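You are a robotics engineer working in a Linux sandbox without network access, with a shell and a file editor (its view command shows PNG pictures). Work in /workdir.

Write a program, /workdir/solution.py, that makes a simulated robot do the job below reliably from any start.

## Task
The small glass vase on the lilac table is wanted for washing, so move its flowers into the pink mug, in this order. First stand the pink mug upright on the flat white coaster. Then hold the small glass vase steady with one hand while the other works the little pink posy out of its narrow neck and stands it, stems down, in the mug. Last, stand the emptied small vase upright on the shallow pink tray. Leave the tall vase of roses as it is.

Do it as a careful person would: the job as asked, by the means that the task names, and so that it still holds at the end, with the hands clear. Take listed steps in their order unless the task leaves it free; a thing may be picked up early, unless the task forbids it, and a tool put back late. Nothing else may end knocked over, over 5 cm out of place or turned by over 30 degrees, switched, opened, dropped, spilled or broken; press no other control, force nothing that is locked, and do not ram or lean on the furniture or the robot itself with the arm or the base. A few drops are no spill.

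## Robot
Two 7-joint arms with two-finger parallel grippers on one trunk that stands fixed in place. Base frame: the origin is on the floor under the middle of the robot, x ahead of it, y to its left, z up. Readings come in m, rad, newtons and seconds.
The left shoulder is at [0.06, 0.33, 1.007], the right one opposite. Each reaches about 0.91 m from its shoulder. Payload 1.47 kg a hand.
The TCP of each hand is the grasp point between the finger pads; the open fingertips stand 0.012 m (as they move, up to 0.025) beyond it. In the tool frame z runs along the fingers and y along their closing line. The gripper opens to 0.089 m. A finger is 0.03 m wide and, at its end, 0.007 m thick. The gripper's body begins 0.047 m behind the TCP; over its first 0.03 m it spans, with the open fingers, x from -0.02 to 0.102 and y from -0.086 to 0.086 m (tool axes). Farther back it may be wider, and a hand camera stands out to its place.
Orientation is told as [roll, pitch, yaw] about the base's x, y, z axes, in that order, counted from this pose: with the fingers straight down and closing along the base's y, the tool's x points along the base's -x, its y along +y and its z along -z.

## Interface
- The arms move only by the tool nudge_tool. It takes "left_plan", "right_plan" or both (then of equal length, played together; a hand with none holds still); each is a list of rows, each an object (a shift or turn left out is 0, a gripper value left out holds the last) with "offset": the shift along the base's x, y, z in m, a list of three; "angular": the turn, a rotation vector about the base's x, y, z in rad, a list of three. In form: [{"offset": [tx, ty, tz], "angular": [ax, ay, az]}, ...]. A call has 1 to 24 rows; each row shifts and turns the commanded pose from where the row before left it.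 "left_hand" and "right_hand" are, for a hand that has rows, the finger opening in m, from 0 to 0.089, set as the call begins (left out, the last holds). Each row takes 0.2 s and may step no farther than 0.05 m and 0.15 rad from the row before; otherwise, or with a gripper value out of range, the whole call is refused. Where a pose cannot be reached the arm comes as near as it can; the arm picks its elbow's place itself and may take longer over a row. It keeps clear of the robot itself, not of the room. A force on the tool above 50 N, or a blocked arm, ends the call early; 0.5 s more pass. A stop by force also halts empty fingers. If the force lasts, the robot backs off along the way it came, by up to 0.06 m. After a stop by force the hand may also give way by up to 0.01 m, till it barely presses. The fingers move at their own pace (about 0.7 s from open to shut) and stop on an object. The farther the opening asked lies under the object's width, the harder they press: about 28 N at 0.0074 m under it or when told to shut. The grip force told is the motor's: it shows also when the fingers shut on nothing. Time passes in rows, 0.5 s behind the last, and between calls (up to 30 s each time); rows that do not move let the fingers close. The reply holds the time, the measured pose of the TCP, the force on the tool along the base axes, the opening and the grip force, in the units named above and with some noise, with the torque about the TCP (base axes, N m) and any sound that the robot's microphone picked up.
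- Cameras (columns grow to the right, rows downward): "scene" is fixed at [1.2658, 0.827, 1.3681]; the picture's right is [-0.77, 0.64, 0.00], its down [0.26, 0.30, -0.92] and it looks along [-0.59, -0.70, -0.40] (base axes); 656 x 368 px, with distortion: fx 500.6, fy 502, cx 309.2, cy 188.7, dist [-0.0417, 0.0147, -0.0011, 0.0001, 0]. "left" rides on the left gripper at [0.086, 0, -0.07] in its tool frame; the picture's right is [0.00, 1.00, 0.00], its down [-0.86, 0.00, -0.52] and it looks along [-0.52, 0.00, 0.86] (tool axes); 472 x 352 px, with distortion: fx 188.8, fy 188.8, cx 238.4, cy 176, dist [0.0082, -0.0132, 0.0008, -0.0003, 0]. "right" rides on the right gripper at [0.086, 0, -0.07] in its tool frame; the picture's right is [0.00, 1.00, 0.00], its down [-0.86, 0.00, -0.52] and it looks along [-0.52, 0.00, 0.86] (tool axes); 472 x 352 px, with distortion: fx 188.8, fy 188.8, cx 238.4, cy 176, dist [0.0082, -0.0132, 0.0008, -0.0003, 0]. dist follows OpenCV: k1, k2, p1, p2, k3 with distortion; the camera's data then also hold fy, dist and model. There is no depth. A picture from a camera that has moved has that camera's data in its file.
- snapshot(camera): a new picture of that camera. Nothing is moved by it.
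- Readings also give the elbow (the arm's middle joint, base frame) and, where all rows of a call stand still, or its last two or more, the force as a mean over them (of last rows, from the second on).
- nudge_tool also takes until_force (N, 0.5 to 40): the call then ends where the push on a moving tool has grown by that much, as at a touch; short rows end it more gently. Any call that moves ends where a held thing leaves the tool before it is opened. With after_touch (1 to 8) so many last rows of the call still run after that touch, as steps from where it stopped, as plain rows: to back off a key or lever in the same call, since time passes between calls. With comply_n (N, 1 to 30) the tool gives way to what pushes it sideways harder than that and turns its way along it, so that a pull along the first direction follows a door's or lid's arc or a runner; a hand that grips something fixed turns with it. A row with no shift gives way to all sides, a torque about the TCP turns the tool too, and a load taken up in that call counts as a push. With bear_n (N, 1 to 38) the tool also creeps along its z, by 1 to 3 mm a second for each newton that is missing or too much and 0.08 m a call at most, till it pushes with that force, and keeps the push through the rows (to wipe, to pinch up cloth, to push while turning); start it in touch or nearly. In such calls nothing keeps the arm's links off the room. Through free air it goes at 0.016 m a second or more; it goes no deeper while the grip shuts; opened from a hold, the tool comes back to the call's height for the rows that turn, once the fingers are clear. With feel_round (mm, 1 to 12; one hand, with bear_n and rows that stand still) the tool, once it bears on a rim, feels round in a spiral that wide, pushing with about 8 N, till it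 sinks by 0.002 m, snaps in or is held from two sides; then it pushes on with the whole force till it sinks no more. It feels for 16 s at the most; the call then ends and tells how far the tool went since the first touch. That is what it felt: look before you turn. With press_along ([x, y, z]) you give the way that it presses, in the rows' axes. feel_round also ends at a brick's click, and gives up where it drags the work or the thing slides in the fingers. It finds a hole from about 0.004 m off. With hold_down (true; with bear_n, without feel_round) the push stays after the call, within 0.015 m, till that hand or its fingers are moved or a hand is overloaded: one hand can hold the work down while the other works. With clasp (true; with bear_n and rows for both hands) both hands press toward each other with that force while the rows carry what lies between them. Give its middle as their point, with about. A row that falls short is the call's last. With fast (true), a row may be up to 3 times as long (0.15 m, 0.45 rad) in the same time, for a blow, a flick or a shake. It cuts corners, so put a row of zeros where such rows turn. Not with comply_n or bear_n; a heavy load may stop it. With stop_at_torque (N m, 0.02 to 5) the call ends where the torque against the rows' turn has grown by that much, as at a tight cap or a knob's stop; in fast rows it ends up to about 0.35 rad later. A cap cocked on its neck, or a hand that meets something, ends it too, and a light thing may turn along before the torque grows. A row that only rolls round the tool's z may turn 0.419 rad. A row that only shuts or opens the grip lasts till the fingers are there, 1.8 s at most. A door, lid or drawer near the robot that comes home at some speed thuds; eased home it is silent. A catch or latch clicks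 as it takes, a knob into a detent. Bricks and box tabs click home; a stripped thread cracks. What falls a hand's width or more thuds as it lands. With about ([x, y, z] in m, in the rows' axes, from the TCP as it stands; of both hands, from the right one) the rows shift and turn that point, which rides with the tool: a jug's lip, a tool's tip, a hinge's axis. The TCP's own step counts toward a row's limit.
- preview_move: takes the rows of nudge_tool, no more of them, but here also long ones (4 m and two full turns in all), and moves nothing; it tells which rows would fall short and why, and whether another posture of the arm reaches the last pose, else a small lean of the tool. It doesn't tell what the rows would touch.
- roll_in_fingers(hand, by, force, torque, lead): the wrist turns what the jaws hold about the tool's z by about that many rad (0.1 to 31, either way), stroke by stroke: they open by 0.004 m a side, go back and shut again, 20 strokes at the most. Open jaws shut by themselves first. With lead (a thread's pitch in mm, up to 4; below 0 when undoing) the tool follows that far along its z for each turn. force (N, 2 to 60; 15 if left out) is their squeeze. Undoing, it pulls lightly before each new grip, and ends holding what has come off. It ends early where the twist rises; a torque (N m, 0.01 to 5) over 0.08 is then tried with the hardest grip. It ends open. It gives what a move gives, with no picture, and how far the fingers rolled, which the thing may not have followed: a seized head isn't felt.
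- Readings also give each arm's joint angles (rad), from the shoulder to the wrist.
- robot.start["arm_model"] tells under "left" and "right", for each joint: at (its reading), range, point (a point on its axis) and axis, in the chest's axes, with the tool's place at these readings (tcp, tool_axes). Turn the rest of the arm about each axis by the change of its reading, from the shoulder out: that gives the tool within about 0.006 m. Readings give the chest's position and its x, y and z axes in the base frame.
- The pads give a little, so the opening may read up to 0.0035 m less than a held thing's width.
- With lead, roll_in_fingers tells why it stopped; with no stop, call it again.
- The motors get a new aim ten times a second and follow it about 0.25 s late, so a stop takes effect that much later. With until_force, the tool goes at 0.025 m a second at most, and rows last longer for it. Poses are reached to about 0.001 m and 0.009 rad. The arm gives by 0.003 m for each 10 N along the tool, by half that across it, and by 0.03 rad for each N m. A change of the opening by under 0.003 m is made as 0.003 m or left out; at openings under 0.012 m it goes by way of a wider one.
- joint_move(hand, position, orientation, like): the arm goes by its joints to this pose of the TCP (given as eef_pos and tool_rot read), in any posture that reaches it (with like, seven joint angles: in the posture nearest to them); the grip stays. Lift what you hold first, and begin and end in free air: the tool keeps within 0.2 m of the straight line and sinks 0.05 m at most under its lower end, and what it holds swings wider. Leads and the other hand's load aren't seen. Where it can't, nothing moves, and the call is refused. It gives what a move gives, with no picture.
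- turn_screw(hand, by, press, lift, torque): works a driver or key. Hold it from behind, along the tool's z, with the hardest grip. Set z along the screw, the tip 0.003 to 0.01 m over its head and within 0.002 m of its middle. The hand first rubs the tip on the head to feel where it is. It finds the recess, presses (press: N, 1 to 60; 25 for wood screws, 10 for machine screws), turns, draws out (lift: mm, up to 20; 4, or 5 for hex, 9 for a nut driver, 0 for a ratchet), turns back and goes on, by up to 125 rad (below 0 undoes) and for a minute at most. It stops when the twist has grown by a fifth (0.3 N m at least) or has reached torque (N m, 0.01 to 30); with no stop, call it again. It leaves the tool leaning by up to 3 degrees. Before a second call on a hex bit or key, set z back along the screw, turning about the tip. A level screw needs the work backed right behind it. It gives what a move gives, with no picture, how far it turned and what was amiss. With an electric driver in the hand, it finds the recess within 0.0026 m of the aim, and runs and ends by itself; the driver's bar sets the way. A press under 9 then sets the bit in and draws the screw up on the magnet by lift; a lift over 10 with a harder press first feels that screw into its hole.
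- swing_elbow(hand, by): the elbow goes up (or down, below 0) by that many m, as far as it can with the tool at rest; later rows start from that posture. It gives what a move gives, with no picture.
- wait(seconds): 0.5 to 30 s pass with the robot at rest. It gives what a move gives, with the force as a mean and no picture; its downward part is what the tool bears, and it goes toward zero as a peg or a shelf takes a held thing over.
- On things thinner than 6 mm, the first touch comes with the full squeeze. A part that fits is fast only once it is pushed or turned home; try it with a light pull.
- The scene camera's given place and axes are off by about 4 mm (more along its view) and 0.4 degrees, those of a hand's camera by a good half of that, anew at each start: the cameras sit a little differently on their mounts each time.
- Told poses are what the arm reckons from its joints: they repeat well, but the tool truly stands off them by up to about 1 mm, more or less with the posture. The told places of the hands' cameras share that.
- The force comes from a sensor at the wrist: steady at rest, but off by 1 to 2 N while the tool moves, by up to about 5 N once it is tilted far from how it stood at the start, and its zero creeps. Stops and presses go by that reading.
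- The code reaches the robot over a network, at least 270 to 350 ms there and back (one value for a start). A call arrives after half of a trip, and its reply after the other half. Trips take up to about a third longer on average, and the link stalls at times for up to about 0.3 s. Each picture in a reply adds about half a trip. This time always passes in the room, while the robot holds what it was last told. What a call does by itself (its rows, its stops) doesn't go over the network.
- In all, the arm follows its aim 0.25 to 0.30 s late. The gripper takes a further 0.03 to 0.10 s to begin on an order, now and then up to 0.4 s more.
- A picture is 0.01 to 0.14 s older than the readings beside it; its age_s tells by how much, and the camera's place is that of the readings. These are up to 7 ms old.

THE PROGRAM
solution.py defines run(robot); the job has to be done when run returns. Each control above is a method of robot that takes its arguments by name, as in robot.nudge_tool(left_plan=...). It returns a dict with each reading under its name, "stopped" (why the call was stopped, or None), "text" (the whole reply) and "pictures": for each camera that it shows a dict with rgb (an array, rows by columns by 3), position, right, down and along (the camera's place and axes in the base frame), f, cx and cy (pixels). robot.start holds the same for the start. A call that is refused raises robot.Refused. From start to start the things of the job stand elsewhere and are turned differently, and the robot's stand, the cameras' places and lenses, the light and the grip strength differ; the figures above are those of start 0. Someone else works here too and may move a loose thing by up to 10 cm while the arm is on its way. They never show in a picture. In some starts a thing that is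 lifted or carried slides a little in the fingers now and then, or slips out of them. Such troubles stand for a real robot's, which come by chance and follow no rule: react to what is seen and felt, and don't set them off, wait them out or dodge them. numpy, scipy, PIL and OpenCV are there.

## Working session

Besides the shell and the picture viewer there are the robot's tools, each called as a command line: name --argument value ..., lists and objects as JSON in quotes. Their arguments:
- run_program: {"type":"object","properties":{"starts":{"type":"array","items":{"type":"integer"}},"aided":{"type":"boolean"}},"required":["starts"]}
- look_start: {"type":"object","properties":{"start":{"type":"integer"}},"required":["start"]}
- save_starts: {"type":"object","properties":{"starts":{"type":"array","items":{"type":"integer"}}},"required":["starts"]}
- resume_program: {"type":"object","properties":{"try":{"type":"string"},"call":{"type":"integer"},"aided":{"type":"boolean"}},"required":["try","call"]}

Start 0 reads:
clock: 0.0
left_eef_pos: [0.3566, 0.1634, 1.1057]
left_tool_rot: [0.0, 0.0, 0.002]
left_force: [0.0, 0.0, 0.0]
left_torque: [0.0, 0.0, 0.0]
left_opening: 0.0889
left_finger_force: 0.0
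left_joint angles: [1.065, -0.51, -0.403, 2.073, -0.192, 1.541, -2.424]
left_elbow: [0.0287, 0.4278, 1.286]
right_eef_pos: [0.3697, -0.1275, 1.0911]
right_tool_rot: [0.0, 0.0, 0.002]
right_force: [0.0, 0.0, 0.0]
right_torque: [0.0, 0.0, 0.0]
right_opening: 0.0889
right_finger_force: 0.3
right_joint angles: [1.045, -0.396, -0.368, 2.046, -0.14, 1.468, -2.426]
right_elbow: [0.0419, -0.3979, 1.2959]
chest position: [-0.0, -0.0001, 1.007]
chest axes: [[1.0, -0.0002, 0.0], [0.0002, 1.0, 0.0], [0.0, 0.0, 1.0]]
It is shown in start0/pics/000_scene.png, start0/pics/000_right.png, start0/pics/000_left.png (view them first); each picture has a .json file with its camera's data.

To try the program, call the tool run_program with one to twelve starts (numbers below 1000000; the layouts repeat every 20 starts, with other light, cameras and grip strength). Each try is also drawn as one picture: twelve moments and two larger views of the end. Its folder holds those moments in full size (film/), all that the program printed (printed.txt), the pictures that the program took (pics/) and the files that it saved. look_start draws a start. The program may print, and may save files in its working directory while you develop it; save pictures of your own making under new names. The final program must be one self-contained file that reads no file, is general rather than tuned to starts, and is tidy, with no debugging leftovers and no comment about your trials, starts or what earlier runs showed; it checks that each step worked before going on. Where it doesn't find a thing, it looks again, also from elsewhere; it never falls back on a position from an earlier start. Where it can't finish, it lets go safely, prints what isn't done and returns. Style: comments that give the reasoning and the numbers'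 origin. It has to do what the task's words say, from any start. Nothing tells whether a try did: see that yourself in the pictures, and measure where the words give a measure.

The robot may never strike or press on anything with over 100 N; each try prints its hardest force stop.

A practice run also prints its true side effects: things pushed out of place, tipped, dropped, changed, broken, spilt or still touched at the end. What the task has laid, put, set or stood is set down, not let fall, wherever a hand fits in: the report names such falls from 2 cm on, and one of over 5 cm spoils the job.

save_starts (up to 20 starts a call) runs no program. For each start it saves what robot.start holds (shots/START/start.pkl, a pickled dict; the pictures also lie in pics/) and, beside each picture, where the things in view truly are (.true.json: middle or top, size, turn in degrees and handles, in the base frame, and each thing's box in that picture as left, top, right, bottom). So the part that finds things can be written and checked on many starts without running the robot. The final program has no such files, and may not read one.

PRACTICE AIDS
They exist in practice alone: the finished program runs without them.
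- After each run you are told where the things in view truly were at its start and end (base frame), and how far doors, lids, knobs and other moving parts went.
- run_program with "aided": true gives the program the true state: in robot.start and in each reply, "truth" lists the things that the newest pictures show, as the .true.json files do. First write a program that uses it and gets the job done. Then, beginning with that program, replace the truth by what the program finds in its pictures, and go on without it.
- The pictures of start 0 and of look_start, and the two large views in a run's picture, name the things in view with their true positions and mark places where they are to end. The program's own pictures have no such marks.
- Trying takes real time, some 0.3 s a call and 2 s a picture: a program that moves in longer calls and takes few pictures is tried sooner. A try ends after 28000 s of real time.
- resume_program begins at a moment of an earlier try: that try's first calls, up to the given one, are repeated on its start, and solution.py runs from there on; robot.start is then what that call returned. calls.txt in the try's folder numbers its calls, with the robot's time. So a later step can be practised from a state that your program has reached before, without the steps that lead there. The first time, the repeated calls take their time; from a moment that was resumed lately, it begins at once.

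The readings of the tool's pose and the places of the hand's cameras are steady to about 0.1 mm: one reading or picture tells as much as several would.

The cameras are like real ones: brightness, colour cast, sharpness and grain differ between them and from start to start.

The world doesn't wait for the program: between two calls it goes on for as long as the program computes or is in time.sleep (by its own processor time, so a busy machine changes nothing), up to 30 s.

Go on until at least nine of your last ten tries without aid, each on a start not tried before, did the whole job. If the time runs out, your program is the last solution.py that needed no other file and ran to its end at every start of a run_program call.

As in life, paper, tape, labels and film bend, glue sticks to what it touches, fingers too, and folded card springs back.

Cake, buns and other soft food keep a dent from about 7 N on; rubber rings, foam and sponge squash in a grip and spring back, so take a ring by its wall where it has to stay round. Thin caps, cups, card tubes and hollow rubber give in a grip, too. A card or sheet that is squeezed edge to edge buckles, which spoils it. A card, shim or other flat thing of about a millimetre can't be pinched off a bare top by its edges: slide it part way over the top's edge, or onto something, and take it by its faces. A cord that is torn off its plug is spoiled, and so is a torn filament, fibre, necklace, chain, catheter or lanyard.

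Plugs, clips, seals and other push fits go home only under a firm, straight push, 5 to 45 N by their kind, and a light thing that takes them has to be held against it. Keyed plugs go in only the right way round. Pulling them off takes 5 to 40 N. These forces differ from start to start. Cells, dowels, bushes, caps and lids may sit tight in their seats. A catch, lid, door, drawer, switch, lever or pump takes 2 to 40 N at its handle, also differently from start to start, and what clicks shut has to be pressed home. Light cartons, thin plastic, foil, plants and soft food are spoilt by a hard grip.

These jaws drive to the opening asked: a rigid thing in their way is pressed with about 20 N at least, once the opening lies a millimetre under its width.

```bash
cd /workdir; ls -laR . | head -50; cat start0/pics/*.json; nproc; python3 -V; python3 -c "import cv2, scipy, numpy; print(cv2.__version__, scipy.__version__, numpy.__version__)"; pip list 2>/dev/null
```

```text
.:
total 16
drwxr-xr-x  4 agent agent 4096 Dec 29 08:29 .
drwxr-xr-x 22 root  root  4096 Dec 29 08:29 ..
drwxr-xr-x  2 agent agent 4096 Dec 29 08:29 pics
drwxr-xr-x  3 agent agent 4096 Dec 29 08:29 start0

./pics:
total 8
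drwxr-xr-x 2 agent agent 4096 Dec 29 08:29 .
drwxr-xr-x 4 agent agent 4096 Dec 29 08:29 ..

./start0:
total 12
drwxr-xr-x 3 agent agent 4096 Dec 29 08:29 .
drwxr-xr-x 4 agent agent 4096 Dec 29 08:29 ..
drwxr-xr-x 2 agent agent 4096 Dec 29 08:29 pics

./start0/pics:
total 860
drwxr-xr-x 2 agent agent   4096 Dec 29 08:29 .
drwxr-xr-x 3 agent agent   4096 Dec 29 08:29 ..
-rw-r--r-- 1 agent agent    275 Jan  1  1970 000_left.json
-rw-r--r-- 1 agent agent 233214 Jan  1  1970 000_left.png
-rw-r--r-- 1 agent agent    276 Jan  1  1970 000_right.json
-rw-r--r-- 1 agent agent 245998 Jan  1  1970 000_right.png
-rw-r--r-- 1 agent agent    276 Jan  1  1970 000_scene.json
-rw-r--r-- 1 agent agent 373980 Jan  1  1970 000_scene.png
{"position": [0.2715, 0.1638, 1.1753], "right": [-0.0005, 1.0, 0.0025], "down": [0.8559, -0.0009, 0.5172], "along": [0.5172, 0.0024, -0.8559], "f": 188.8, "cx": 238.4, "cy": 176.0, "fy": 188.8, "dist": [0.0082, -0.0132, 0.0008, -0.0003, 0], "model": "radial", "age_s": 0.083}{"position": [0.2838, -0.1277, 1.1625], "right": [-0.0009, 1.0, 0.0026], "down": [0.8557, -0.0006, 0.5175], "along": [0.5175, 0.0027, -0.8557], "f": 188.8, "cx": 238.4, "cy": 176.0, "fy": 188.8, "dist": [0.0082, -0.0132, 0.0008, -0.0003, 0], "model": "radial", "age_s": 0.082}{"position": [1.2658, 0.827, 1.3681], "right": [-0.7661, 0.6427, 0.0], "down": [0.2557, 0.3047, -0.9175], "along": [-0.5897, -0.7029, -0.3978], "f": 500.6, "cx": 309.2, "cy": 188.7, "fy": 502.0, "dist": [-0.0417, 0.0147, -0.0011, 0.0001, 0], "model": "radial", "age_s": 0.081}2
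Python 3.13.15
4.12.0 1.16.1 2.3.5
```

View /workdir/start0/pics/000_scene.png

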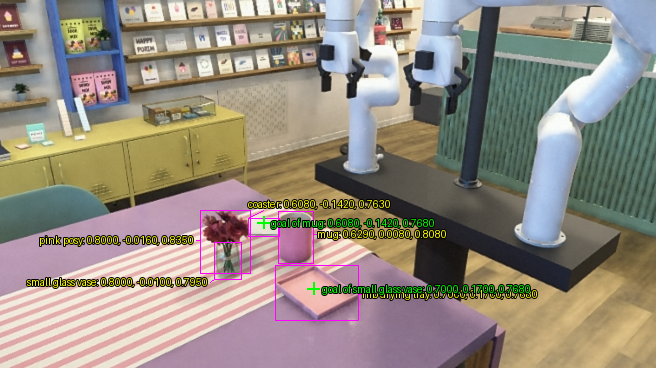

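View /workdir/start0/pics/000_left.png

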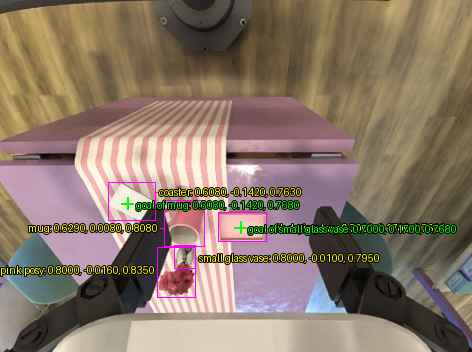

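View /workdir/start0/pics/000_right.png

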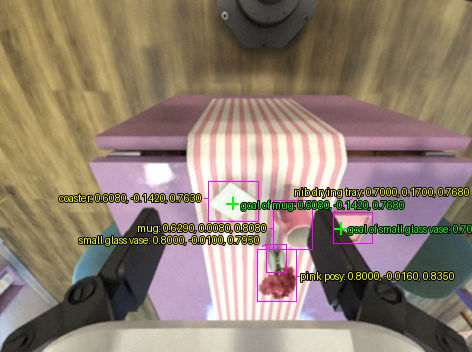

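save_starts --starts '[0,1,2,3,4,5,6,7,8,9,10,11,12,13,14,15,16,17,18,19]'

```text
shots/0: start.pkl, pics/000_scene.true.json, pics/000_right.true.json, pics/000_left.true.json
shots/1: start.pkl, pics/000_scene.true.json, pics/000_right.true.json, pics/000_left.true.json
shots/2: start.pkl, pics/000_scene.true.json, pics/000_right.true.json, pics/000_left.true.json
shots/3: start.pkl, pics/000_scene.true.json, pics/000_right.true.json, pics/000_left.true.json
shots/4: start.pkl, pics/000_scene.true.json, pics/000_right.true.json, pics/000_left.true.json
shots/5: start.pkl, pics/000_scene.true.json, pics/000_right.true.json, pics/000_left.true.json
shots/6: start.pkl, pics/000_scene.true.json, pics/000_right.true.json, pics/000_left.true.json
shots/7: start.pkl, pics/000_scene.true.json, pics/000_right.true.json, pics/000_left.true.json
shots/8: start.pkl, pics/000_scene.true.json, pics/000_right.true.json, pics/000_left.true.json
shots/9: start.pkl, pics/000_scene.true.json, pics/000_right.true.json, pics/000_left.true.json
shots/10: start.pkl, pics/000_scene.true.json, pics/000_right.true.json, pics/000_left.true.json
shots/11: start.pkl, pics/000_scene.true.json, pics/000_right.true.json, pics/000_left.true.json
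shots/12: start.pkl, pics/000_scene.true.json, pics/000_right.true.json, pics/000_left.true.json
shots/13: start.pkl, pics/000_scene.true.json, pics/000_right.true.json, pics/000_left.true.json
shots/14: start.pkl, pics/000_scene.true.json, pics/000_right.true.json, pics/000_left.true.json
shots/15: start.pkl, pics/000_scene.true.json, pics/000_right.true.json, pics/000_left.true.json
shots/16: start.pkl, pics/000_scene.true.json, pics/000_right.true.json, pics/000_left.true.json
shots/17: start.pkl, pics/000_scene.true.json, pics/000_right.true.json, pics/000_left.true.json
shots/18: start.pkl, pics/000_scene.true.json, pics/000_right.true.json, pics/000_left.true.json
shots/19: start.pkl, pics/000_scene.true.json, pics/000_right.true.json, pics/000_left.true.json
```

```bash
cd /workdir; ls shots/0 shots/0/pics; cat shots/0/pics/000_scene.true.json; echo; cat shots/0/pics/000_left.true.json; python3 -c "
import pickle
s=pickle.load(open('shots/0/start.pkl','rb'))
for k,v in s.items():
    if k=='pictures':
        for c,p in v.items():
            print(c,{a:(b if a!='rgb' else b.shape) for a,b in p.items()})
    else: print(k,':',v)
"
```

```text
shots/0:
pics
start.pkl

shots/0/pics:
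000_left.json
000_left.png
000_left.true.json
000_right.json
000_right.png
000_right.true.json
000_scene.json
000_scene.png
000_scene.true.json
{"time_s": 0.0, "things": [{"name": "mug", "centre": [0.629, 0.008, 0.808], "size": [0.116, 0.078, 0.095], "yaw": -119.0, "tilt": 0, "foot_top_z": [0.761, 0.856], "handles": [[0.603, -0.038, 0.816]], "box": [278, 211, 313, 263]}, {"name": "coaster", "centre": [0.608, -0.142, 0.763], "size": [0.095, 0.095, 0.004], "yaw": -130.0, "tilt": 0, "foot_top_z": [0.761, 0.765], "box": [248, 218, 279, 236]}, {"name": "small glass vase", "centre": [0.8, -0.01, 0.795], "size": [0.058, 0.055, 0.068], "yaw": -90.0, "tilt": 0, "foot_top_z": [0.761, 0.829], "box": [214, 242, 241, 279]}, {"name": "pink posy", "centre": [0.8, -0.016, 0.835], "size": [0.103, 0.105, 0.134], "yaw": -90.0, "tilt": 0, "foot_top_z": [0.768, 0.902], "box": [200, 210, 250, 273]}, {"name": "staff mug", "top": [0.638, 0.024, 0.768], "size": [0.051, 0.051], "yaw": -119.0}, {"name": "nib drying tray", "centre": [0.7, 0.17, 0.768], "size": [0.14, 0.11, 0.014], "yaw": -90.0, "tilt": 1, "foot_top_z": [0.76, 0.776], "box": [275, 265, 358, 320]}]}
{"time_s": 0.0, "things": [{"name": "mug", "centre": [0.629, 0.008, 0.808], "size": [0.116, 0.078, 0.095], "yaw": -119.0, "tilt": 0, "foot_top_z": [0.761, 0.856], "handles": [[0.603, -0.038, 0.816]], "box": [164, 200, 204, 246]}, {"name": "coaster", "centre": [0.608, -0.142, 0.763], "size": [0.095, 0.095, 0.004], "yaw": -130.0, "tilt": 0, "foot_top_z": [0.761, 0.765], "box": [108, 182, 155, 220]}, {"name": "small glass vase", "centre": [0.8, -0.01, 0.795], "size": [0.058, 0.055, 0.068], "yaw": -90.0, "tilt": 0, "foot_top_z": [0.761, 0.829], "box": [174, 245, 195, 268]}, {"name": "pink posy", "centre": [0.8, -0.016, 0.835], "size": [0.103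, 0.105, 0.134], "yaw": -90.0, "tilt": 0, "foot_top_z": [0.768, 0.902], "box": [157, 247, 195, 297]}, {"name": "staff mug", "top": [0.638, 0.024, 0.768], "size": [0.051, 0.051], "yaw": -119.0}, {"name": "nib drying tray", "centre": [0.7, 0.17, 0.768], "size": [0.14, 0.11, 0.014], "yaw": -90.0, "tilt": 1, "foot_top_z": [0.76, 0.776], "box": [218, 212, 266, 241]}]}stopped : None
text : clock: 0.0
left_eef_pos: [0.3566, 0.1634, 1.1057]
left_tool_rot: [0.0, 0.0, 0.002]
left_force: [0.0, 0.0, 0.0]
left_torque: [0.0, 0.0, 0.0]
left_opening: 0.0889
left_finger_force: 0.0
left_joint angles: [1.065, -0.51, -0.403, 2.073, -0.192, 1.541, -2.424]
left_elbow: [0.0287, 0.4278, 1.286]
right_eef_pos: [0.3697, -0.1275, 1.0911]
right_tool_rot: [0.0, 0.0, 0.002]
right_force: [0.0, 0.0, 0.0]
right_torque: [0.0, 0.0, 0.0]
right_opening: 0.0889
right_finger_force: 0.3
right_joint angles: [1.045, -0.396, -0.368, 2.046, -0.14, 1.468, -2.426]
right_elbow: [0.0419, -0.3979, 1.2959]
chest position: [-0.0, -0.0001, 1.007]
chest axes: [[1.0, -0.0002, 0.0], [0.0002, 1.0, 0.0], [0.0, 0.0, 1.0]]
clock : 0.0
left_eef_pos : [0.3566, 0.1634, 1.1057]
left_tool_rot : [0.0, 0.0, 0.002]
left_force : [0.0, 0.0, 0.0]
left_torque : [0.0, 0.0, 0.0]
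left_opening : 0.0889
left_finger_force : 0.0
left_joint angles : [1.065, -0.51, -0.403, 2.073, -0.192, 1.541, -2.424]
left_elbow : [0.0287, 0.4278, 1.286]
right_eef_pos : [0.3697, -0.1275, 1.0911]
right_tool_rot : [0.0, 0.0, 0.002]
right_force : [0.0, 0.0, 0.0]
right_torque : [0.0, 0.0, 0.0]
right_opening : 0.0889
right_finger_force : 0.3
right_joint angles : [1.045, -0.396, -0.368, 2.046, -0.14, 1.468, -2.426]
right_elbow : [0.0419, -0.3979, 1.2959]
chest position : [-0.0, -0.0001, 1.007]
chest axes : [[1.0, -0.0002, 0.0], [0.0002, 1.0, 0.0], [0.0, 0.0, 1.0]]
scene {'position': array([1.2658, 0.827 , 1.3681]), 'right': array([-0.7661,  0.6427,  0.    ]), 'down': array([ 0.2557,  0.3047, -0.9175]), 'along': array([-0.5897, -0.7029, -0.3978]), 'f': 500.6, 'cx': 309.2, 'cy': 188.7, 'fy': 502.0, 'dist': array([-0.0417,  0.0147, -0.0011,  0.0001,  0.    ]), 'model': 'radial', 'age_s': 0.081, 'rgb': (368, 656, 3)}
right {'position': array([ 0.2838, -0.1277,  1.1625]), 'right': array([-9.0e-04,  1.0e+00,  2.6e-03]), 'down': array([ 8.557e-01, -6.000e-04,  5.175e-01]), 'along': array([ 0.5175,  0.0027, -0.8557]), 'f': 188.8, 'cx': 238.4, 'cy': 176.0, 'fy': 188.8, 'dist': array([ 0.0082, -0.0132,  0.0008, -0.0003,  0.    ]), 'model': 'radial', 'age_s': 0.082, 'rgb': (352, 472, 3)}
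left {'position': array([0.2715, 0.1638, 1.1753]), 'right': array([-5.0e-04,  1.0e+00,  2.5e-03]), 'down': array([ 0.8559, -0.0009,  0.5172]), 'along': array([ 0.5172,  0.0024, -0.8559]), 'f': 188.8, 'cx': 238.4, 'cy': 176.0, 'fy': 188.8, 'dist': array([ 0.0082, -0.0132,  0.0008, -0.0003,  0.    ]), 'model': 'radial', 'age_s': 0.083, 'rgb': (352, 472, 3)}
arm_model : {'left': {'at': [1.06517, -0.50894, -0.4023, 2.07432, -0.19268, 1.542, -2.42479], 'range': [[-3.05433, 3.05433], [-2.02458, 2.05949], [-3.05433, 3.05433], [-0.05236, 3.15905], [-3.05433, 3.05433], [-1.65806, 3.10669], [-3.05433, 3.05433]], 'point': [[0.06, 0.33, 0.0], [0.06, 0.33, 0.0], [-0.0091, 0.4549, 0.2559], [0.0293, 0.428, 0.2794], [0.2991, 0.2133, 0.3456], [0.2991, 0.2133, 0.3456], [0.3566, 0.1635, 0.2487]], 'axis': [[0.0, 0.0, -1.0], [0.8749, 0.4843, 0.0], [0.236, -0.4263, -0.8733], [0.6394, 0.7448, -0.1908], [-0.7548, 0.6553, 0.0286], [0.6556, 0.7551, 0.0006], [-0.0005, -0.0003, 1.0]], 'slides': [False, False, False, False, False, False, False], 'tcp': [0.3567, 0.1635, 0.0989], 'tool_axes': [[-1.0, -0.0019, -0.0005], [-0.0019, 1.0, 0.0003], [0.0005, 0.0003, -1.0]]}, 'right': {'at': [1.04475, -0.39567, -0.36861, 2.04483, -0.1405, 1.46852, -2.42671], 'range': [[-3.05433, 3.05433], [-2.02458, 2.05949], [-3.05433, 3.05433], [-0.05236, 3.15905], [-3.05433, 3.05433], [-1.65806, 3.10669], [-3.05433, 3.05433]], 'point': [[0.06, -0.33, 0.0], [0.06, -0.33, 0.0], [0.0033, -0.4276, 0.2704], [0.0424, -0.3981, 0.2892], [0.3122, -0.1773, 0.3309], [0.3122, -0.1773, 0.3309], [0.3696, -0.1273, 0.2339]], 'axis': [[0.0, 0.0, 1.0], [-0.8648, 0.5021, 0.0], [-0.1935, -0.3333, 0.9228], [-0.6398, 0.7559, 0.1388], [0.7501, 0.6535, -0.1014], [-0.6569, 0.754, -0.0004], [0.0008, 0.0001, -1.0]], 'slides': [False, False, False, False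, False, False, False], 'tcp': [0.3697, -0.1273, 0.0841], 'tool_axes': [[-1.0, -0.0019, -0.0008], [-0.0019, 1.0, 0.0001], [0.0008, 0.0001, -1.0]]}}
```

```bash
cd /workdir; cat > summ.py <<'E'
import json,pickle,sys
for i in range(20):
    th={}
    for c in ['scene','left','right']:
        for t in json.load(open(f'shots/{i}/pics/000_{c}.true.json'))['things']:
            th.setdefault(t['name'],t)
    s=pickle.load(open(f'shots/{i}/start.pkl','rb'))
    print(i,'L',s['left_eef_pos'],s['left_tool_rot'],'R',s['right_eef_pos'],'cam',s['pictures']['scene']['position'], s['chest position'], s['pictures']['scene']['rgb'].shape, s['pictures']['left']['f'])
    for n,t in th.items():
        print('   ',n,t.get('centre',t.get('top')),t['size'],t['yaw'],t.get('tilt'),t.get('foot_top_z'),t.get('handles',''))
E
python3 summ.py
python3 -c "
from PIL import Image
for k in range(0,20,6):
    ims=[Image.open(f'shots/{i}/pics/000_scene.png') for i in range(k,min(k+6,20))]
    W=Image.new('RGB',(656*2,368*3))
    for j,im in enumerate(ims): W.paste(im,((j%2)*656,(j//2)*368))
    W.save(f'pics/m{k}.png')
"
```

```text
0 L [0.3566, 0.1634, 1.1057] [0.0, 0.0, 0.002] R [0.3697, -0.1275, 1.0911] cam [1.2658 0.827  1.3681] [-0.0, -0.0001, 1.007] (368, 656, 3) 188.8
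    mug [0.629, 0.008, 0.808] [0.116, 0.078, 0.095] -119.0 0 [0.761, 0.856] [[0.603, -0.038, 0.816]]
    coaster [0.608, -0.142, 0.763] [0.095, 0.095, 0.004] -130.0 0 [0.761, 0.765] 
    small glass vase [0.8, -0.01, 0.795] [0.058, 0.055, 0.068] -90.0 0 [0.761, 0.829] 
    pink posy [0.8, -0.016, 0.835] [0.103, 0.105, 0.134] -90.0 0 [0.768, 0.902] 
    staff mug [0.638, 0.024, 0.768] [0.051, 0.051] -119.0 None None 
    nib drying tray [0.7, 0.17, 0.768] [0.14, 0.11, 0.014] -90.0 1 [0.76, 0.776] 
1 L [0.3864, 0.0626, 1.1022] [-0.002, -0.002, 0.0] R [0.4003, -0.2317, 1.1031] cam [0.3746 1.0021 1.3738] [0.0002, 0.0, 1.0069] (368, 656, 3) 188.8
    mug [0.584, -0.262, 0.809] [0.116, 0.078, 0.095] -1.0 1 [0.761, 0.857] [[0.638, -0.263, 0.817]]
    coaster [0.709, -0.283, 0.764] [0.095, 0.095, 0.004] -93.0 0 [0.762, 0.766] 
    small glass vase [0.75, -0.06, 0.795] [0.058, 0.055, 0.068] -90.0 0 [0.761, 0.829] 
    pink posy [0.75, -0.066, 0.835] [0.103, 0.105, 0.134] -90.0 0 [0.768, 0.902] 
    staff mug [0.566, -0.262, 0.768] [0.051, 0.051] -1.0 None None 
    nib drying tray [0.65, 0.12, 0.768] [0.14, 0.11, 0.014] -90.0 1 [0.76, 0.776] 
2 L [0.399, 0.2348, 1.101] [-0.002, 0.0, -0.001] R [0.4389, -0.1465, 1.0137] cam [ 0.7594 -0.727   1.1715] [-0.0, -0.0002, 1.0069] (368, 656, 3) 188.8
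    mug [0.492, -0.012, 0.808] [0.116, 0.078, 0.095] 58.0 0 [0.761, 0.856] [[0.52, 0.033, 0.816]]
    coaster [0.877, 0.018, 0.763] [0.095, 0.095, 0.004] -131.0 0 [0.761, 0.765] 
    small glass vase [0.75, 0.09, 0.795] [0.058, 0.055, 0.068] -90.0 0 [0.761, 0.829] 
    pink posy [0.75, 0.084, 0.835] [0.103, 0.105, 0.134] -90.0 0 [0.768, 0.902] 
    staff mug [0.482, -0.027, 0.768] [0.051, 0.051] 58.0 None None 
    nib drying tray [0.65, 0.27, 0.768] [0.14, 0.11, 0.014] -90.0 1 [0.76, 0.776] 
3 L [0.3745, 0.1147, 1.0862] [0.0, 0.0, -0.002] R [0.4103, -0.2135, 1.0962] cam [ 0.8379 -0.7197  1.1769] [-0.0, -0.0001, 1.0069] (368, 656, 3) 188.8
    mug [0.503, -0.165, 0.809] [0.116, 0.078, 0.095] 151.0 1 [0.76, 0.857] [[0.456, -0.139, 0.816]]
    coaster [0.821, -0.059, 0.763] [0.095, 0.095, 0.004] 99.0 0 [0.761, 0.765] 
    small glass vase [0.75, 0.04, 0.795] [0.058, 0.055, 0.068] -90.0 0 [0.761, 0.829] 
    pink posy [0.75, 0.034, 0.835] [0.103, 0.105, 0.134] -90.0 0 [0.768, 0.902] 
    staff mug [0.519, -0.174, 0.768] [0.051, 0.051] 151.0 None None 
    nib drying tray [0.65, 0.22, 0.768] [0.14, 0.11, 0.014] -90.0 1 [0.76, 0.776] 
4 L [0.4507, 0.1049, 1.0216] [0.0, 0.0, -0.002] R [0.5687, -0.3293, 1.0251] cam [ 0.8416 -1.0888  1.2969] [0.0001, -0.0001, 1.007] (368, 656, 3) 188.8
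    mug [0.568, -0.152, 0.808] [0.116, 0.078, 0.095] 101.0 0 [0.761, 0.856] [[0.558, -0.1, 0.816]]
    coaster [0.778, -0.11, 0.763] [0.095, 0.095, 0.004] 78.0 0 [0.761, 0.765] 
    small glass vase [0.75, -0.01, 0.795] [0.058, 0.055, 0.068] -90.0 0 [0.761, 0.829] 
    pink posy [0.75, -0.016, 0.835] [0.103, 0.105, 0.134] -90.0 0 [0.768, 0.902] 
    staff mug [0.571, -0.17, 0.768] [0.051, 0.051] 101.0 None None 
    nib drying tray [0.65, 0.17, 0.768] [0.14, 0.11, 0.014] -90.0 1 [0.76, 0.776] 
5 L [0.3477, 0.1802, 1.1068] [-0.002, 0.0, 0.002] R [0.4395, -0.1448, 1.0261] cam [ 1.1641 -1.3154  1.5097] [0.0, 0.0, 1.0071] (368, 656, 3) 188.8
    mug [0.499, -0.074, 0.808] [0.116, 0.078, 0.095] 45.0 0 [0.761, 0.856] [[0.536, -0.036, 0.816]]
    coaster [0.709, -0.182, 0.764] [0.095, 0.095, 0.004] -93.0 0 [0.762, 0.766] 
    small glass vase [0.75, 0.04, 0.795] [0.058, 0.055, 0.068] -90.0 0 [0.761, 0.829] 
    pink posy [0.75, 0.034, 0.835] [0.103, 0.105, 0.134] -90.0 0 [0.768, 0.902] 
    staff mug [0.486, -0.087, 0.768] [0.051, 0.051] 45.0 None None 
    nib drying tray [0.65, 0.22, 0.768] [0.14, 0.11, 0.014] -90.0 1 [0.76, 0.776] 
6 L [0.3589, 0.1581, 1.1016] [0.0, -0.002, 0.001] R [0.4238, -0.1869, 1.0286] cam [ 0.8579 -0.65    1.2361] [-0.0001, -0.0001, 1.0069] (368, 656, 3) 188.8
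    mug [0.587, -0.156, 0.809] [0.116, 0.078, 0.095] 68.0 1 [0.76, 0.857] [[0.607, -0.106, 0.816]]
    coaster [0.755, -0.068, 0.763] [0.095, 0.095, 0.004] 35.0 0 [0.761, 0.765] 
    small glass vase [0.75, 0.04, 0.795] [0.058, 0.055, 0.068] -90.0 0 [0.761, 0.829] 
    pink posy [0.75, 0.034, 0.835] [0.103, 0.105, 0.134] -90.0 0 [0.768, 0.902] 
    staff mug [0.58, -0.173, 0.768] [0.051, 0.051] 68.0 None None 
    nib drying tray [0.65, 0.22, 0.768] [0.14, 0.11, 0.014] -90.0 1 [0.76, 0.776] 
7 L [0.3711, 0.1238, 1.111] [0.0, 0.0, -0.002] R [0.4168, -0.2007, 1.069] cam [ 0.8178 -1.0466  1.332 ] [0.0, 0.0001, 1.0069] (368, 656, 3) 188.8
    mug [0.551, -0.084, 0.808] [0.116, 0.078, 0.095] 126.0 0 [0.761, 0.856] [[0.519, -0.04, 0.816]]
    coaster [0.709, -0.182, 0.764] [0.095, 0.095, 0.004] -92.0 0 [0.761, 0.766] 
    small glass vase [0.75, 0.04, 0.795] [0.058, 0.055, 0.068] -90.0 0 [0.761, 0.829] 
    pink posy [0.75, 0.034, 0.835] [0.103, 0.105, 0.134] -90.0 0 [0.768, 0.902] 
    staff mug [0.561, -0.098, 0.768] [0.051, 0.051] 126.0 None None 
    nib drying tray [0.65, 0.22, 0.768] [0.14, 0.11, 0.014] -90.0 1 [0.76, 0.776] 
8 L [0.375, 0.2718, 1.0667] [-0.002, 0.0, 0.002] R [0.4592, -0.0559, 1.1068] cam [ 0.7734 -0.6127  1.1892] [-0.0, -0.0001, 1.007] (368, 656, 3) 188.8
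    mug [0.498, 0.118, 0.808] [0.116, 0.078, 0.095] -155.0 0 [0.761, 0.856] [[0.449, 0.096, 0.816]]
    coaster [0.674, -0.084, 0.764] [0.095, 0.095, 0.004] 89.0 0 [0.762, 0.766] 
    small glass vase [0.75, 0.14, 0.795] [0.058, 0.055, 0.068] -90.0 0 [0.761, 0.829] 
    pink posy [0.75, 0.134, 0.835] [0.103, 0.105, 0.134] -90.0 0 [0.768, 0.902] 
    staff mug [0.514, 0.126, 0.768] [0.051, 0.051] -155.0 None None 
    nib drying tray [0.65, 0.32, 0.768] [0.14, 0.11, 0.014] -90.0 1 [0.76, 0.776] 
9 L [0.4226, 0.1893, 1.0513] [0.0, -0.002, 0.0] R [0.4339, -0.1601, 1.0095] cam [0.8189 0.8615 1.112 ] [0.0, -0.0002, 1.007] (368, 656, 3) 188.8
    mug [0.489, 0.081, 0.808] [0.116, 0.078, 0.095] -68.0 0 [0.761, 0.856] [[0.509, 0.032, 0.816]]
    coaster [0.809, -0.07, 0.763] [0.095, 0.095, 0.004] 10.0 0 [0.761, 0.765] 
    small glass vase [0.75, 0.04, 0.795] [0.058, 0.055, 0.068] -90.0 0 [0.761, 0.829] 
    pink posy [0.75, 0.034, 0.835] [0.103, 0.105, 0.134] -90.0 0 [0.768, 0.902] 
    staff mug [0.482, 0.098, 0.768] [0.051, 0.051] -68.0 None None 
    nib drying tray [0.65, 0.22, 0.768] [0.14, 0.11, 0.014] -90.0 1 [0.76, 0.776] 
10 L [0.3775, 0.1044, 1.0668] [0.0, 0.0, 0.0] R [0.4249, -0.1835, 1.0276] cam [0.6843 0.8145 1.2277] [0.0001, 0.0001, 1.0071] (368, 656, 3) 188.8
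    mug [0.541, -0.06, 0.808] [0.116, 0.078, 0.095] -80.0 0 [0.761, 0.856] [[0.551, -0.112, 0.816]]
    coaster [0.874, -0.125, 0.763] [0.095, 0.095, 0.004] 53.0 0 [0.761, 0.765] 
    small glass vase [0.75, -0.06, 0.795] [0.058, 0.055, 0.068] -90.0 0 [0.761, 0.829] 
    pink posy [0.75, -0.066, 0.835] [0.103, 0.105, 0.134] -90.0 0 [0.768, 0.902] 
    staff mug [0.538, -0.042, 0.768] [0.051, 0.051] -80.0 None None 
    nib drying tray [0.65, 0.12, 0.768] [0.14, 0.11, 0.014] -90.0 1 [0.76, 0.776] 
11 L [0.4273, 0.1775, 1.0713] [0.0, 0.0, -0.002] R [0.429, -0.1749, 1.0497] cam [1.4131 0.0208 1.2534] [0.0002, 0.0001, 1.0071] (368, 656, 3) 188.8
    mug [0.522, 0.062, 0.809] [0.116, 0.078, 0.095] 80.0 1 [0.761, 0.857] [[0.532, 0.114, 0.817]]
    coaster [0.886, -0.115, 0.763] [0.095, 0.095, 0.004] -97.0 0 [0.761, 0.765] 
    small glass vase [0.75, -0.06, 0.795] [0.058, 0.055, 0.068] -90.0 0 [0.761, 0.829] 
    pink posy [0.75, -0.066, 0.835] [0.103, 0.105, 0.134] -90.0 0 [0.768, 0.902] 
    staff mug [0.519, 0.045, 0.768] [0.051, 0.051] 80.0 None None 
    nib drying tray [0.65, 0.12, 0.768] [0.14, 0.11, 0.014] -90.0 1 [0.76, 0.776] 
12 L [0.3957, 0.2395, 1.0912] [0.0, 0.0, 0.0] R [0.443, -0.1337, 1.0518] cam [ 0.7691 -0.6217  1.1136] [0.0001, -0.0, 1.007] (368, 656, 3) 188.8
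    mug [0.506, -0.014, 0.808] [0.116, 0.078, 0.095] 86.0 0 [0.761, 0.856] [[0.51, 0.039, 0.816]]
    coaster [0.637, -0.003, 0.763] [0.095, 0.095, 0.004] -104.0 0 [0.761, 0.765] 
    small glass vase [0.75, 0.09, 0.795] [0.058, 0.055, 0.068] -90.0 0 [0.761, 0.829] 
    pink posy [0.75, 0.084, 0.835] [0.103, 0.105, 0.134] -90.0 0 [0.768, 0.902] 
    staff mug [0.505, -0.032, 0.768] [0.051, 0.051] 86.0 None None 
    nib drying tray [0.65, 0.27, 0.768] [0.14, 0.11, 0.014] -90.0 1 [0.76, 0.776] 
13 L [0.4065, 0.2219, 1.0941] [-0.002, 0.0, 0.002] R [0.4358, -0.1563, 1.0601] cam [ 0.8183 -0.692   1.0696] [-0.0001, 0.0001, 1.0068] (368, 656, 3) 188.8
    mug [0.52, -0.106, 0.809] [0.116, 0.078, 0.095] 164.0 1 [0.76, 0.857] [[0.469, -0.092, 0.816]]
    coaster [0.708, -0.131, 0.764] [0.095, 0.095, 0.004] -91.0 0 [0.762, 0.766] 
    small glass vase [0.75, 0.09, 0.795] [0.058, 0.055, 0.068] -90.0 0 [0.761, 0.829] 
    pink posy [0.75, 0.084, 0.835] [0.103, 0.105, 0.134] -90.0 0 [0.768, 0.902] 
    staff mug [0.538, -0.112, 0.768] [0.051, 0.051] 164.0 None None 
    nib drying tray [0.65, 0.27, 0.768] [0.14, 0.11, 0.014] -90.0 1 [0.76, 0.776] 
14 L [0.4276, 0.178, 1.0686] [0.0, 0.0, 0.0] R [0.3767, -0.1064, 1.1107] cam [ 0.7272 -0.71    1.2134] [0.0002, 0.0001, 1.0068] (368, 656, 3) 188.8
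    mug [0.508, -0.04, 0.808] [0.116, 0.078, 0.095] -129.0 0 [0.761, 0.856] [[0.473, -0.081, 0.816]]
    coaster [0.802, -0.07, 0.763] [0.095, 0.095, 0.004] 104.0 0 [0.761, 0.765] 
    small glass vase [0.75, 0.04, 0.795] [0.058, 0.055, 0.068] -90.0 0 [0.761, 0.829] 
    pink posy [0.75, 0.034, 0.835] [0.103, 0.105, 0.134] -90.0 0 [0.768, 0.902] 
    staff mug [0.519, -0.026, 0.768] [0.051, 0.051] -129.0 None None 
    nib drying tray [0.65, 0.22, 0.768] [0.14, 0.11, 0.014] -90.0 1 [0.76, 0.776] 
15 L [0.4483, 0.1161, 1.0442] [0.0, 0.0, 0.0] R [0.431, -0.2367, 1.1041] cam [ 0.8176 -0.7561  1.1511] [0.0001, 0.0, 1.007] (368, 656, 3) 188.8
    mug [0.631, -0.163, 0.808] [0.116, 0.078, 0.095] -100.0 0 [0.761, 0.856] [[0.621, -0.216, 0.816]]
    coaster [0.841, -0.11, 0.763] [0.095, 0.095, 0.004] -74.0 0 [0.761, 0.765] 
    small glass vase [0.8, -0.01, 0.795] [0.058, 0.055, 0.068] -90.0 0 [0.761, 0.829] 
    pink posy [0.8, -0.016, 0.835] [0.103, 0.105, 0.134] -90.0 0 [0.768, 0.902] 
    staff mug [0.634, -0.145, 0.768] [0.051, 0.051] -100.0 None None 
    nib drying tray [0.7, 0.17, 0.768] [0.14, 0.11, 0.014] -90.0 1 [0.76, 0.776] 
16 L [0.438, 0.1482, 1.0051] [0.002, 0.0, -0.003] R [0.384, -0.2586, 1.1141] cam [0.8054 0.6861 1.0984] [-0.0, -0.0001, 1.007] (368, 656, 3) 188.8
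    mug [0.649, -0.093, 0.808] [0.116, 0.078, 0.095] -57.0 0 [0.761, 0.856] [[0.678, -0.138, 0.816]]
    coaster [0.703, -0.278, 0.764] [0.095, 0.095, 0.004] -15.0 0 [0.762, 0.766] 
    small glass vase [0.8, -0.06, 0.795] [0.058, 0.055, 0.068] -90.0 0 [0.761, 0.829] 
    pink posy [0.8, -0.066, 0.835] [0.103, 0.105, 0.134] -90.0 0 [0.768, 0.902] 
    staff mug [0.639, -0.078, 0.768] [0.051, 0.051] -57.0 None None 
    nib drying tray [0.7, 0.12, 0.768] [0.14, 0.11, 0.014] -90.0 1 [0.76, 0.776] 
17 L [0.4279, 0.176, 1.0366] [0.0, 0.0, -0.002] R [0.3676, -0.1354, 1.0801] cam [1.2345 0.5843 1.1818] [-0.0001, 0.0001, 1.007] (368, 656, 3) 188.8
    mug [0.571, -0.092, 0.808] [0.116, 0.078, 0.095] -154.0 0 [0.761, 0.856] [[0.523, -0.115, 0.816]]
    coaster [0.834, -0.075, 0.763] [0.095, 0.095, 0.004] -24.0 0 [0.761, 0.765] 
    small glass vase [0.75, 0.04, 0.795] [0.058, 0.055, 0.068] -90.0 0 [0.761, 0.829] 
    pink posy [0.75, 0.034, 0.835] [0.103, 0.105, 0.134] -90.0 0 [0.768, 0.902] 
    staff mug [0.587, -0.084, 0.768] [0.051, 0.051] -154.0 None None 
    nib drying tray [0.65, 0.22, 0.768] [0.14, 0.11, 0.014] -90.0 1 [0.76, 0.776] 
18 L [0.4133, 0.2078, 1.0505] [0.0, 0.0, 0.0] R [0.4234, -0.1864, 1.0757] cam [ 0.9123 -0.6486  1.1637] [0.0001, 0.0002, 1.007] (368, 656, 3) 188.8
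    mug [0.547, -0.142, 0.809] [0.116, 0.078, 0.095] 155.0 1 [0.76, 0.857] [[0.499, -0.12, 0.816]]
    coaster [0.786, -0.064, 0.763] [0.095, 0.095, 0.004] 91.0 0 [0.761, 0.765] 
    small glass vase [0.75, 0.04, 0.795] [0.058, 0.055, 0.068] -90.0 0 [0.761, 0.829] 
    pink posy [0.75, 0.034, 0.835] [0.103, 0.105, 0.134] -90.0 0 [0.768, 0.902] 
    staff mug [0.564, -0.15, 0.768] [0.051, 0.051] 155.0 None None 
    nib drying tray [0.65, 0.22, 0.768] [0.14, 0.11, 0.014] -90.0 1 [0.76, 0.776] 
19 L [0.4782, 0.2523, 1.0045] [0.0, 0.0, 0.0] R [0.424, -0.1848, 1.0468] cam [1.2838 0.2412 1.1559] [0.0, -0.0002, 1.0067] (368, 656, 3) 188.8
    mug [0.545, -0.014, 0.808] [0.116, 0.078, 0.095] -104.0 0 [0.761, 0.856] [[0.532, -0.066, 0.816]]
    coaster [0.7, -0.073, 0.763] [0.095, 0.095, 0.004] 59.0 0 [0.761, 0.765] 
    small glass vase [0.75, 0.04, 0.795] [0.058, 0.055, 0.068] -90.0 0 [0.761, 0.829] 
    pink posy [0.75, 0.034, 0.835] [0.103, 0.105, 0.134] -90.0 0 [0.768, 0.902] 
    staff mug [0.549, 0.004, 0.768] [0.051, 0.051] -104.0 None None 
    nib drying tray [0.65, 0.22, 0.768] [0.14, 0.11, 0.014] -90.0 1 [0.76, 0.776] 
```

View /workdir/pics/m0.png

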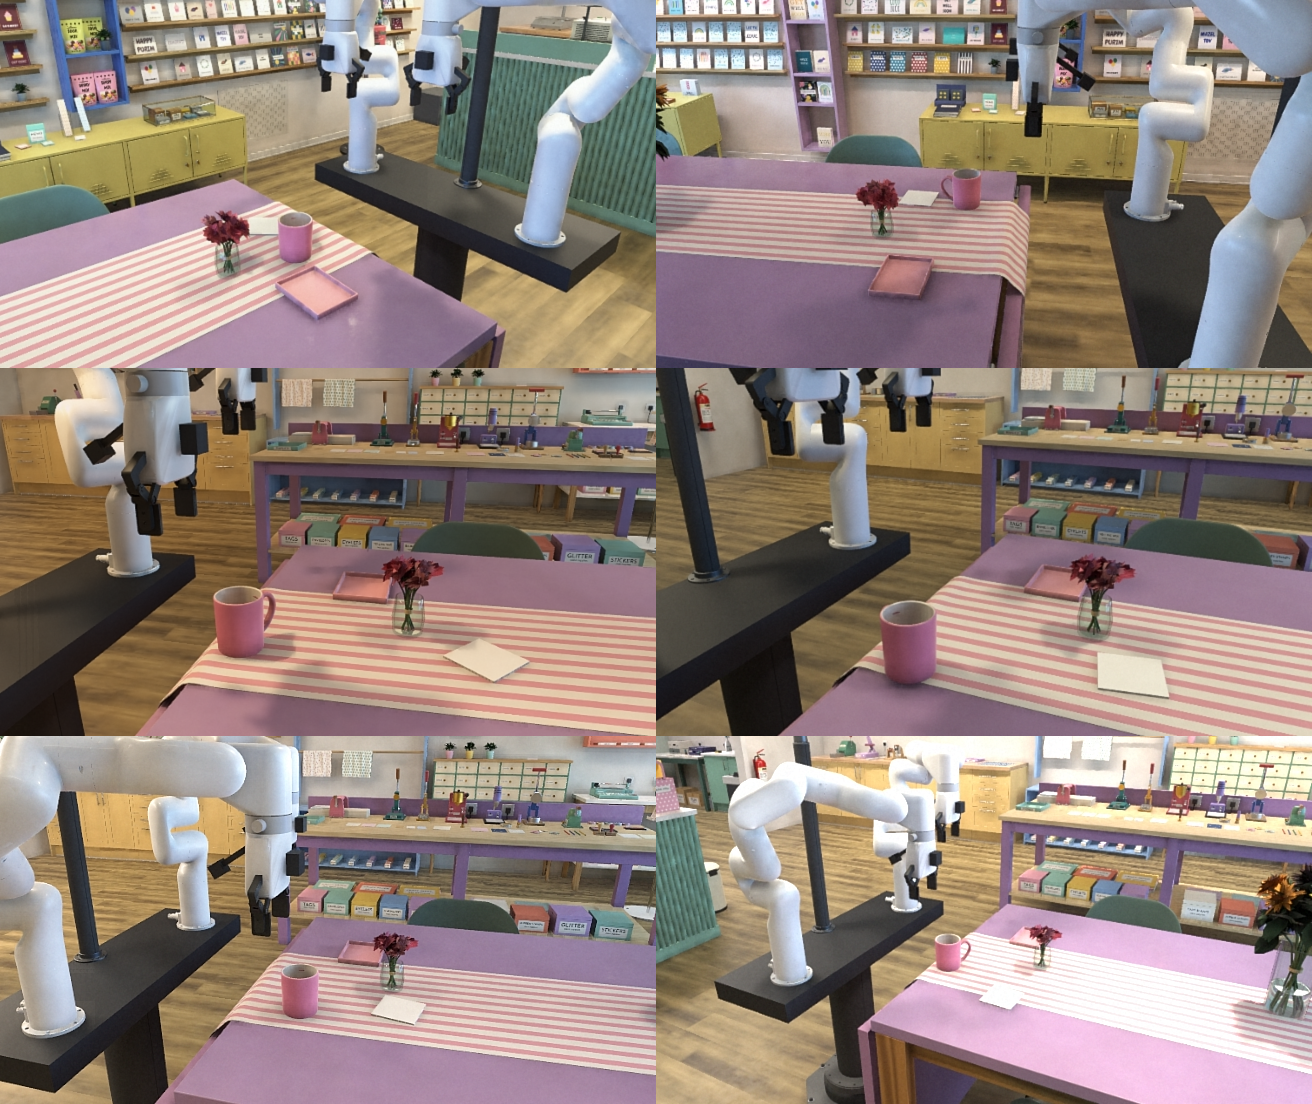

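View /workdir/pics/m6.png

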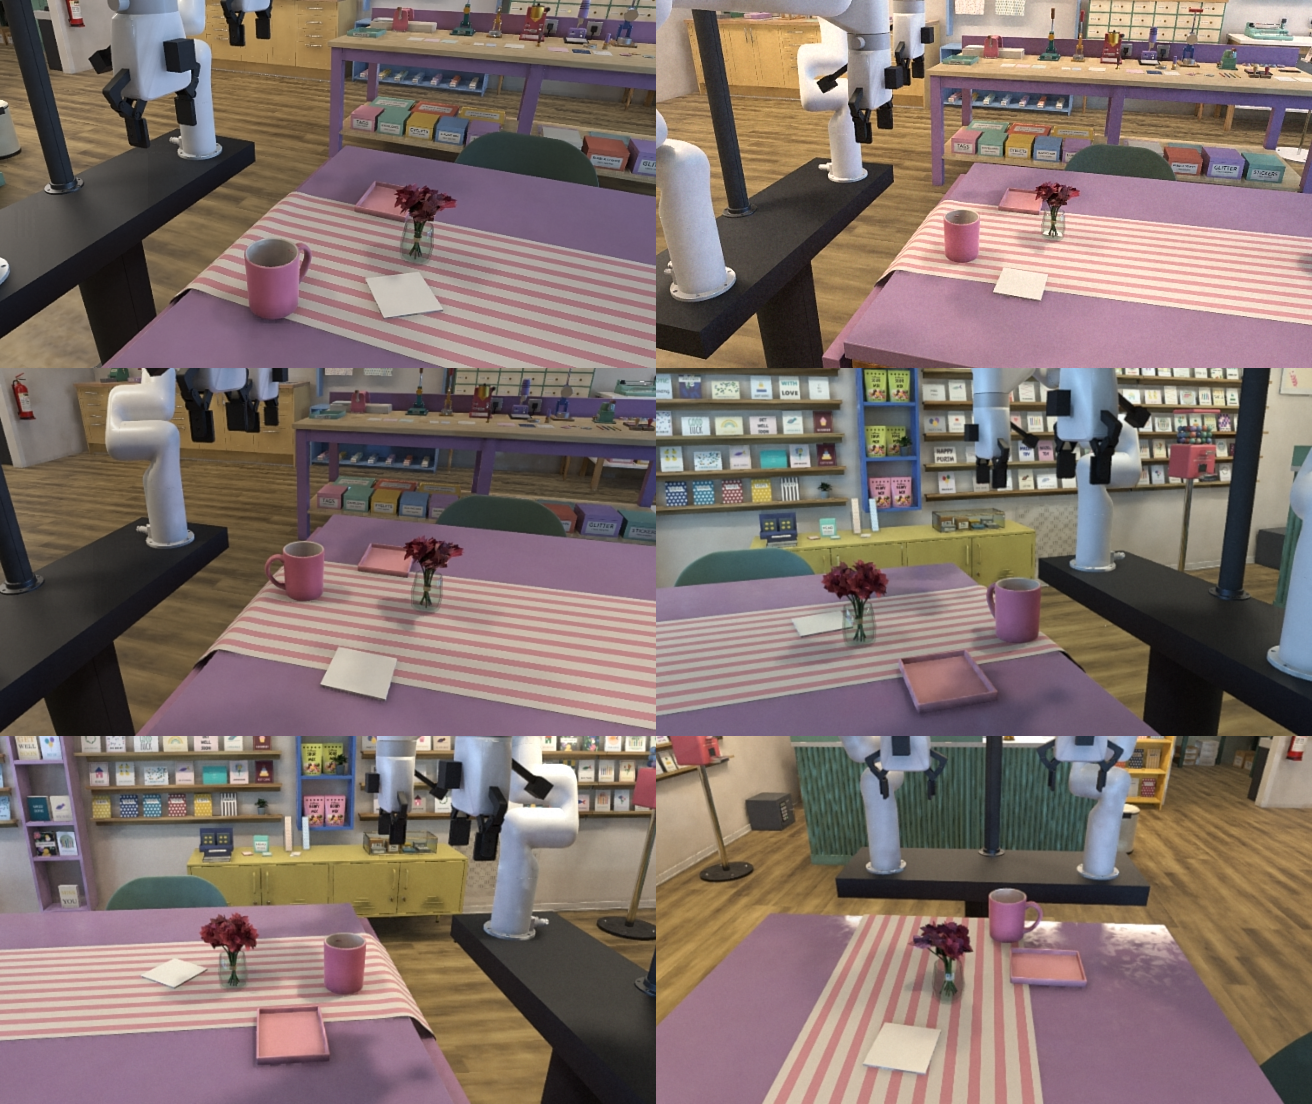

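View /workdir/pics/m12.png

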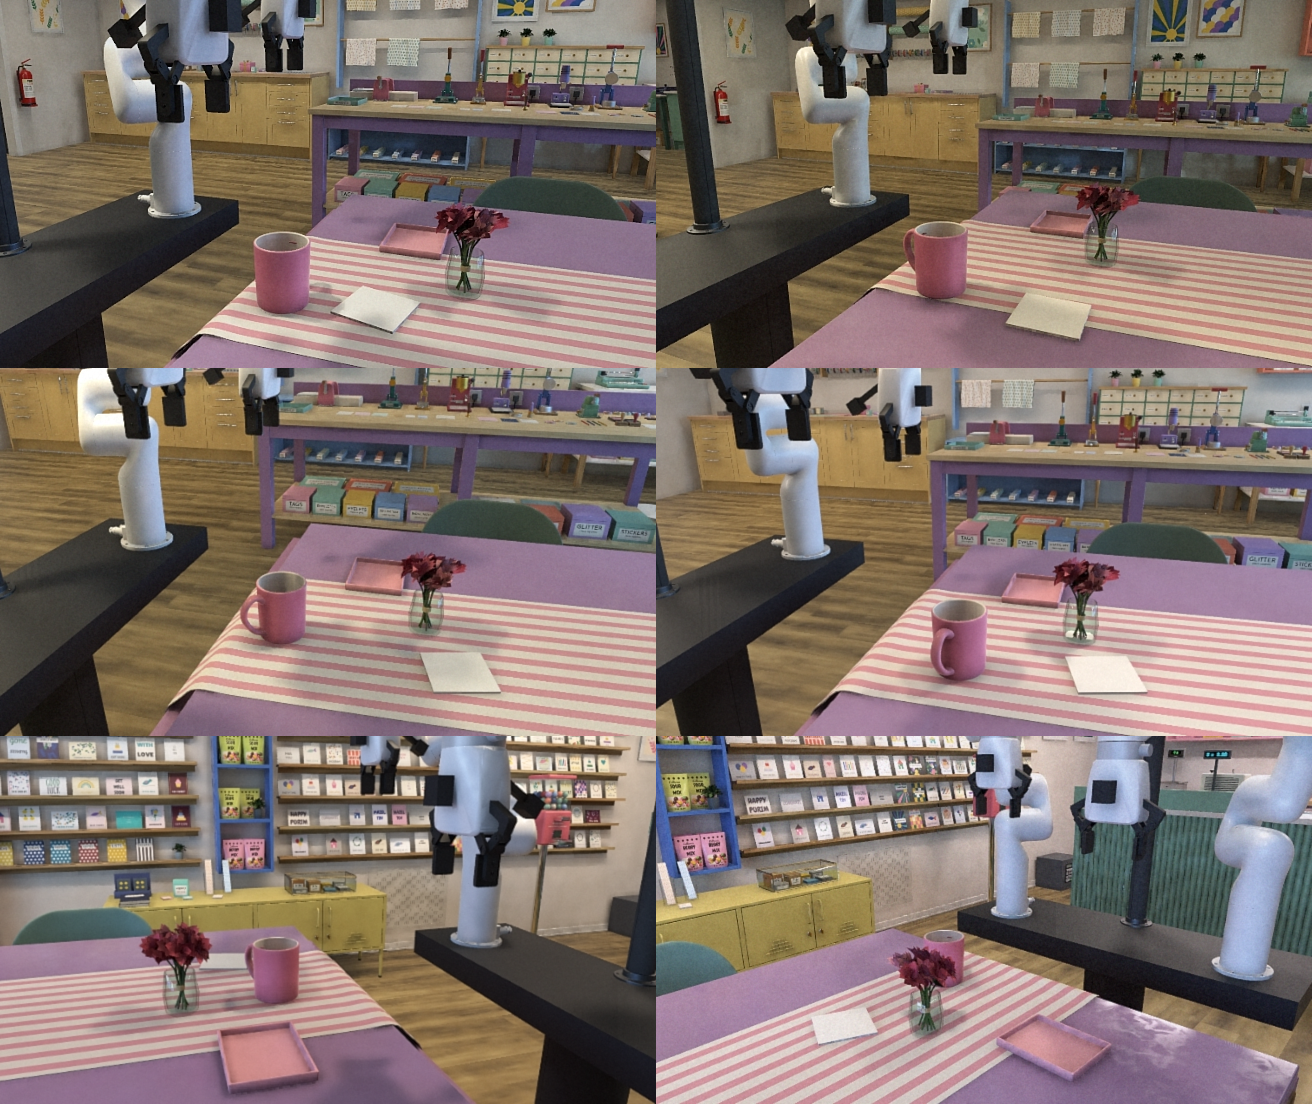

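```bash
cd /workdir; python3 -c "
from PIL import Image
import json
W=Image.new('RGB',(1500,1000))
for j,i in enumerate([12,13,16,9,2,14]):
    im=Image.open(f'shots/{i}/pics/000_scene.png')
    th={t['name']:t for t in json.load(open(f'shots/{i}/pics/000_scene.true.json'))['things']}
    b=th['pink posy']['box']; cx=(b[0]+b[2])//2; cy=(b[1]+b[3])//2
    W.paste(im.crop((cx-55,cy-55,cx+55,cy+55)).resize((500,500),Image.LANCZOS),((j%3)*500,(j//3)*500))
W.save('pics/z.png')
W=Image.new('RGB',(472*3,352*3))
for j,(i,c) in enumerate([(2,'left'),(2,'right'),(4,'left'),(4,'right'),(5,'left'),(5,'right'),(11,'left'),(11,'right'),(19,'left')]):
    W.paste(Image.open(f'shots/{i}/pics/000_{c}.png'),((j%3)*472,(j//3)*352))
W.save('pics/h.png')
"
```

```text
(no output)
```

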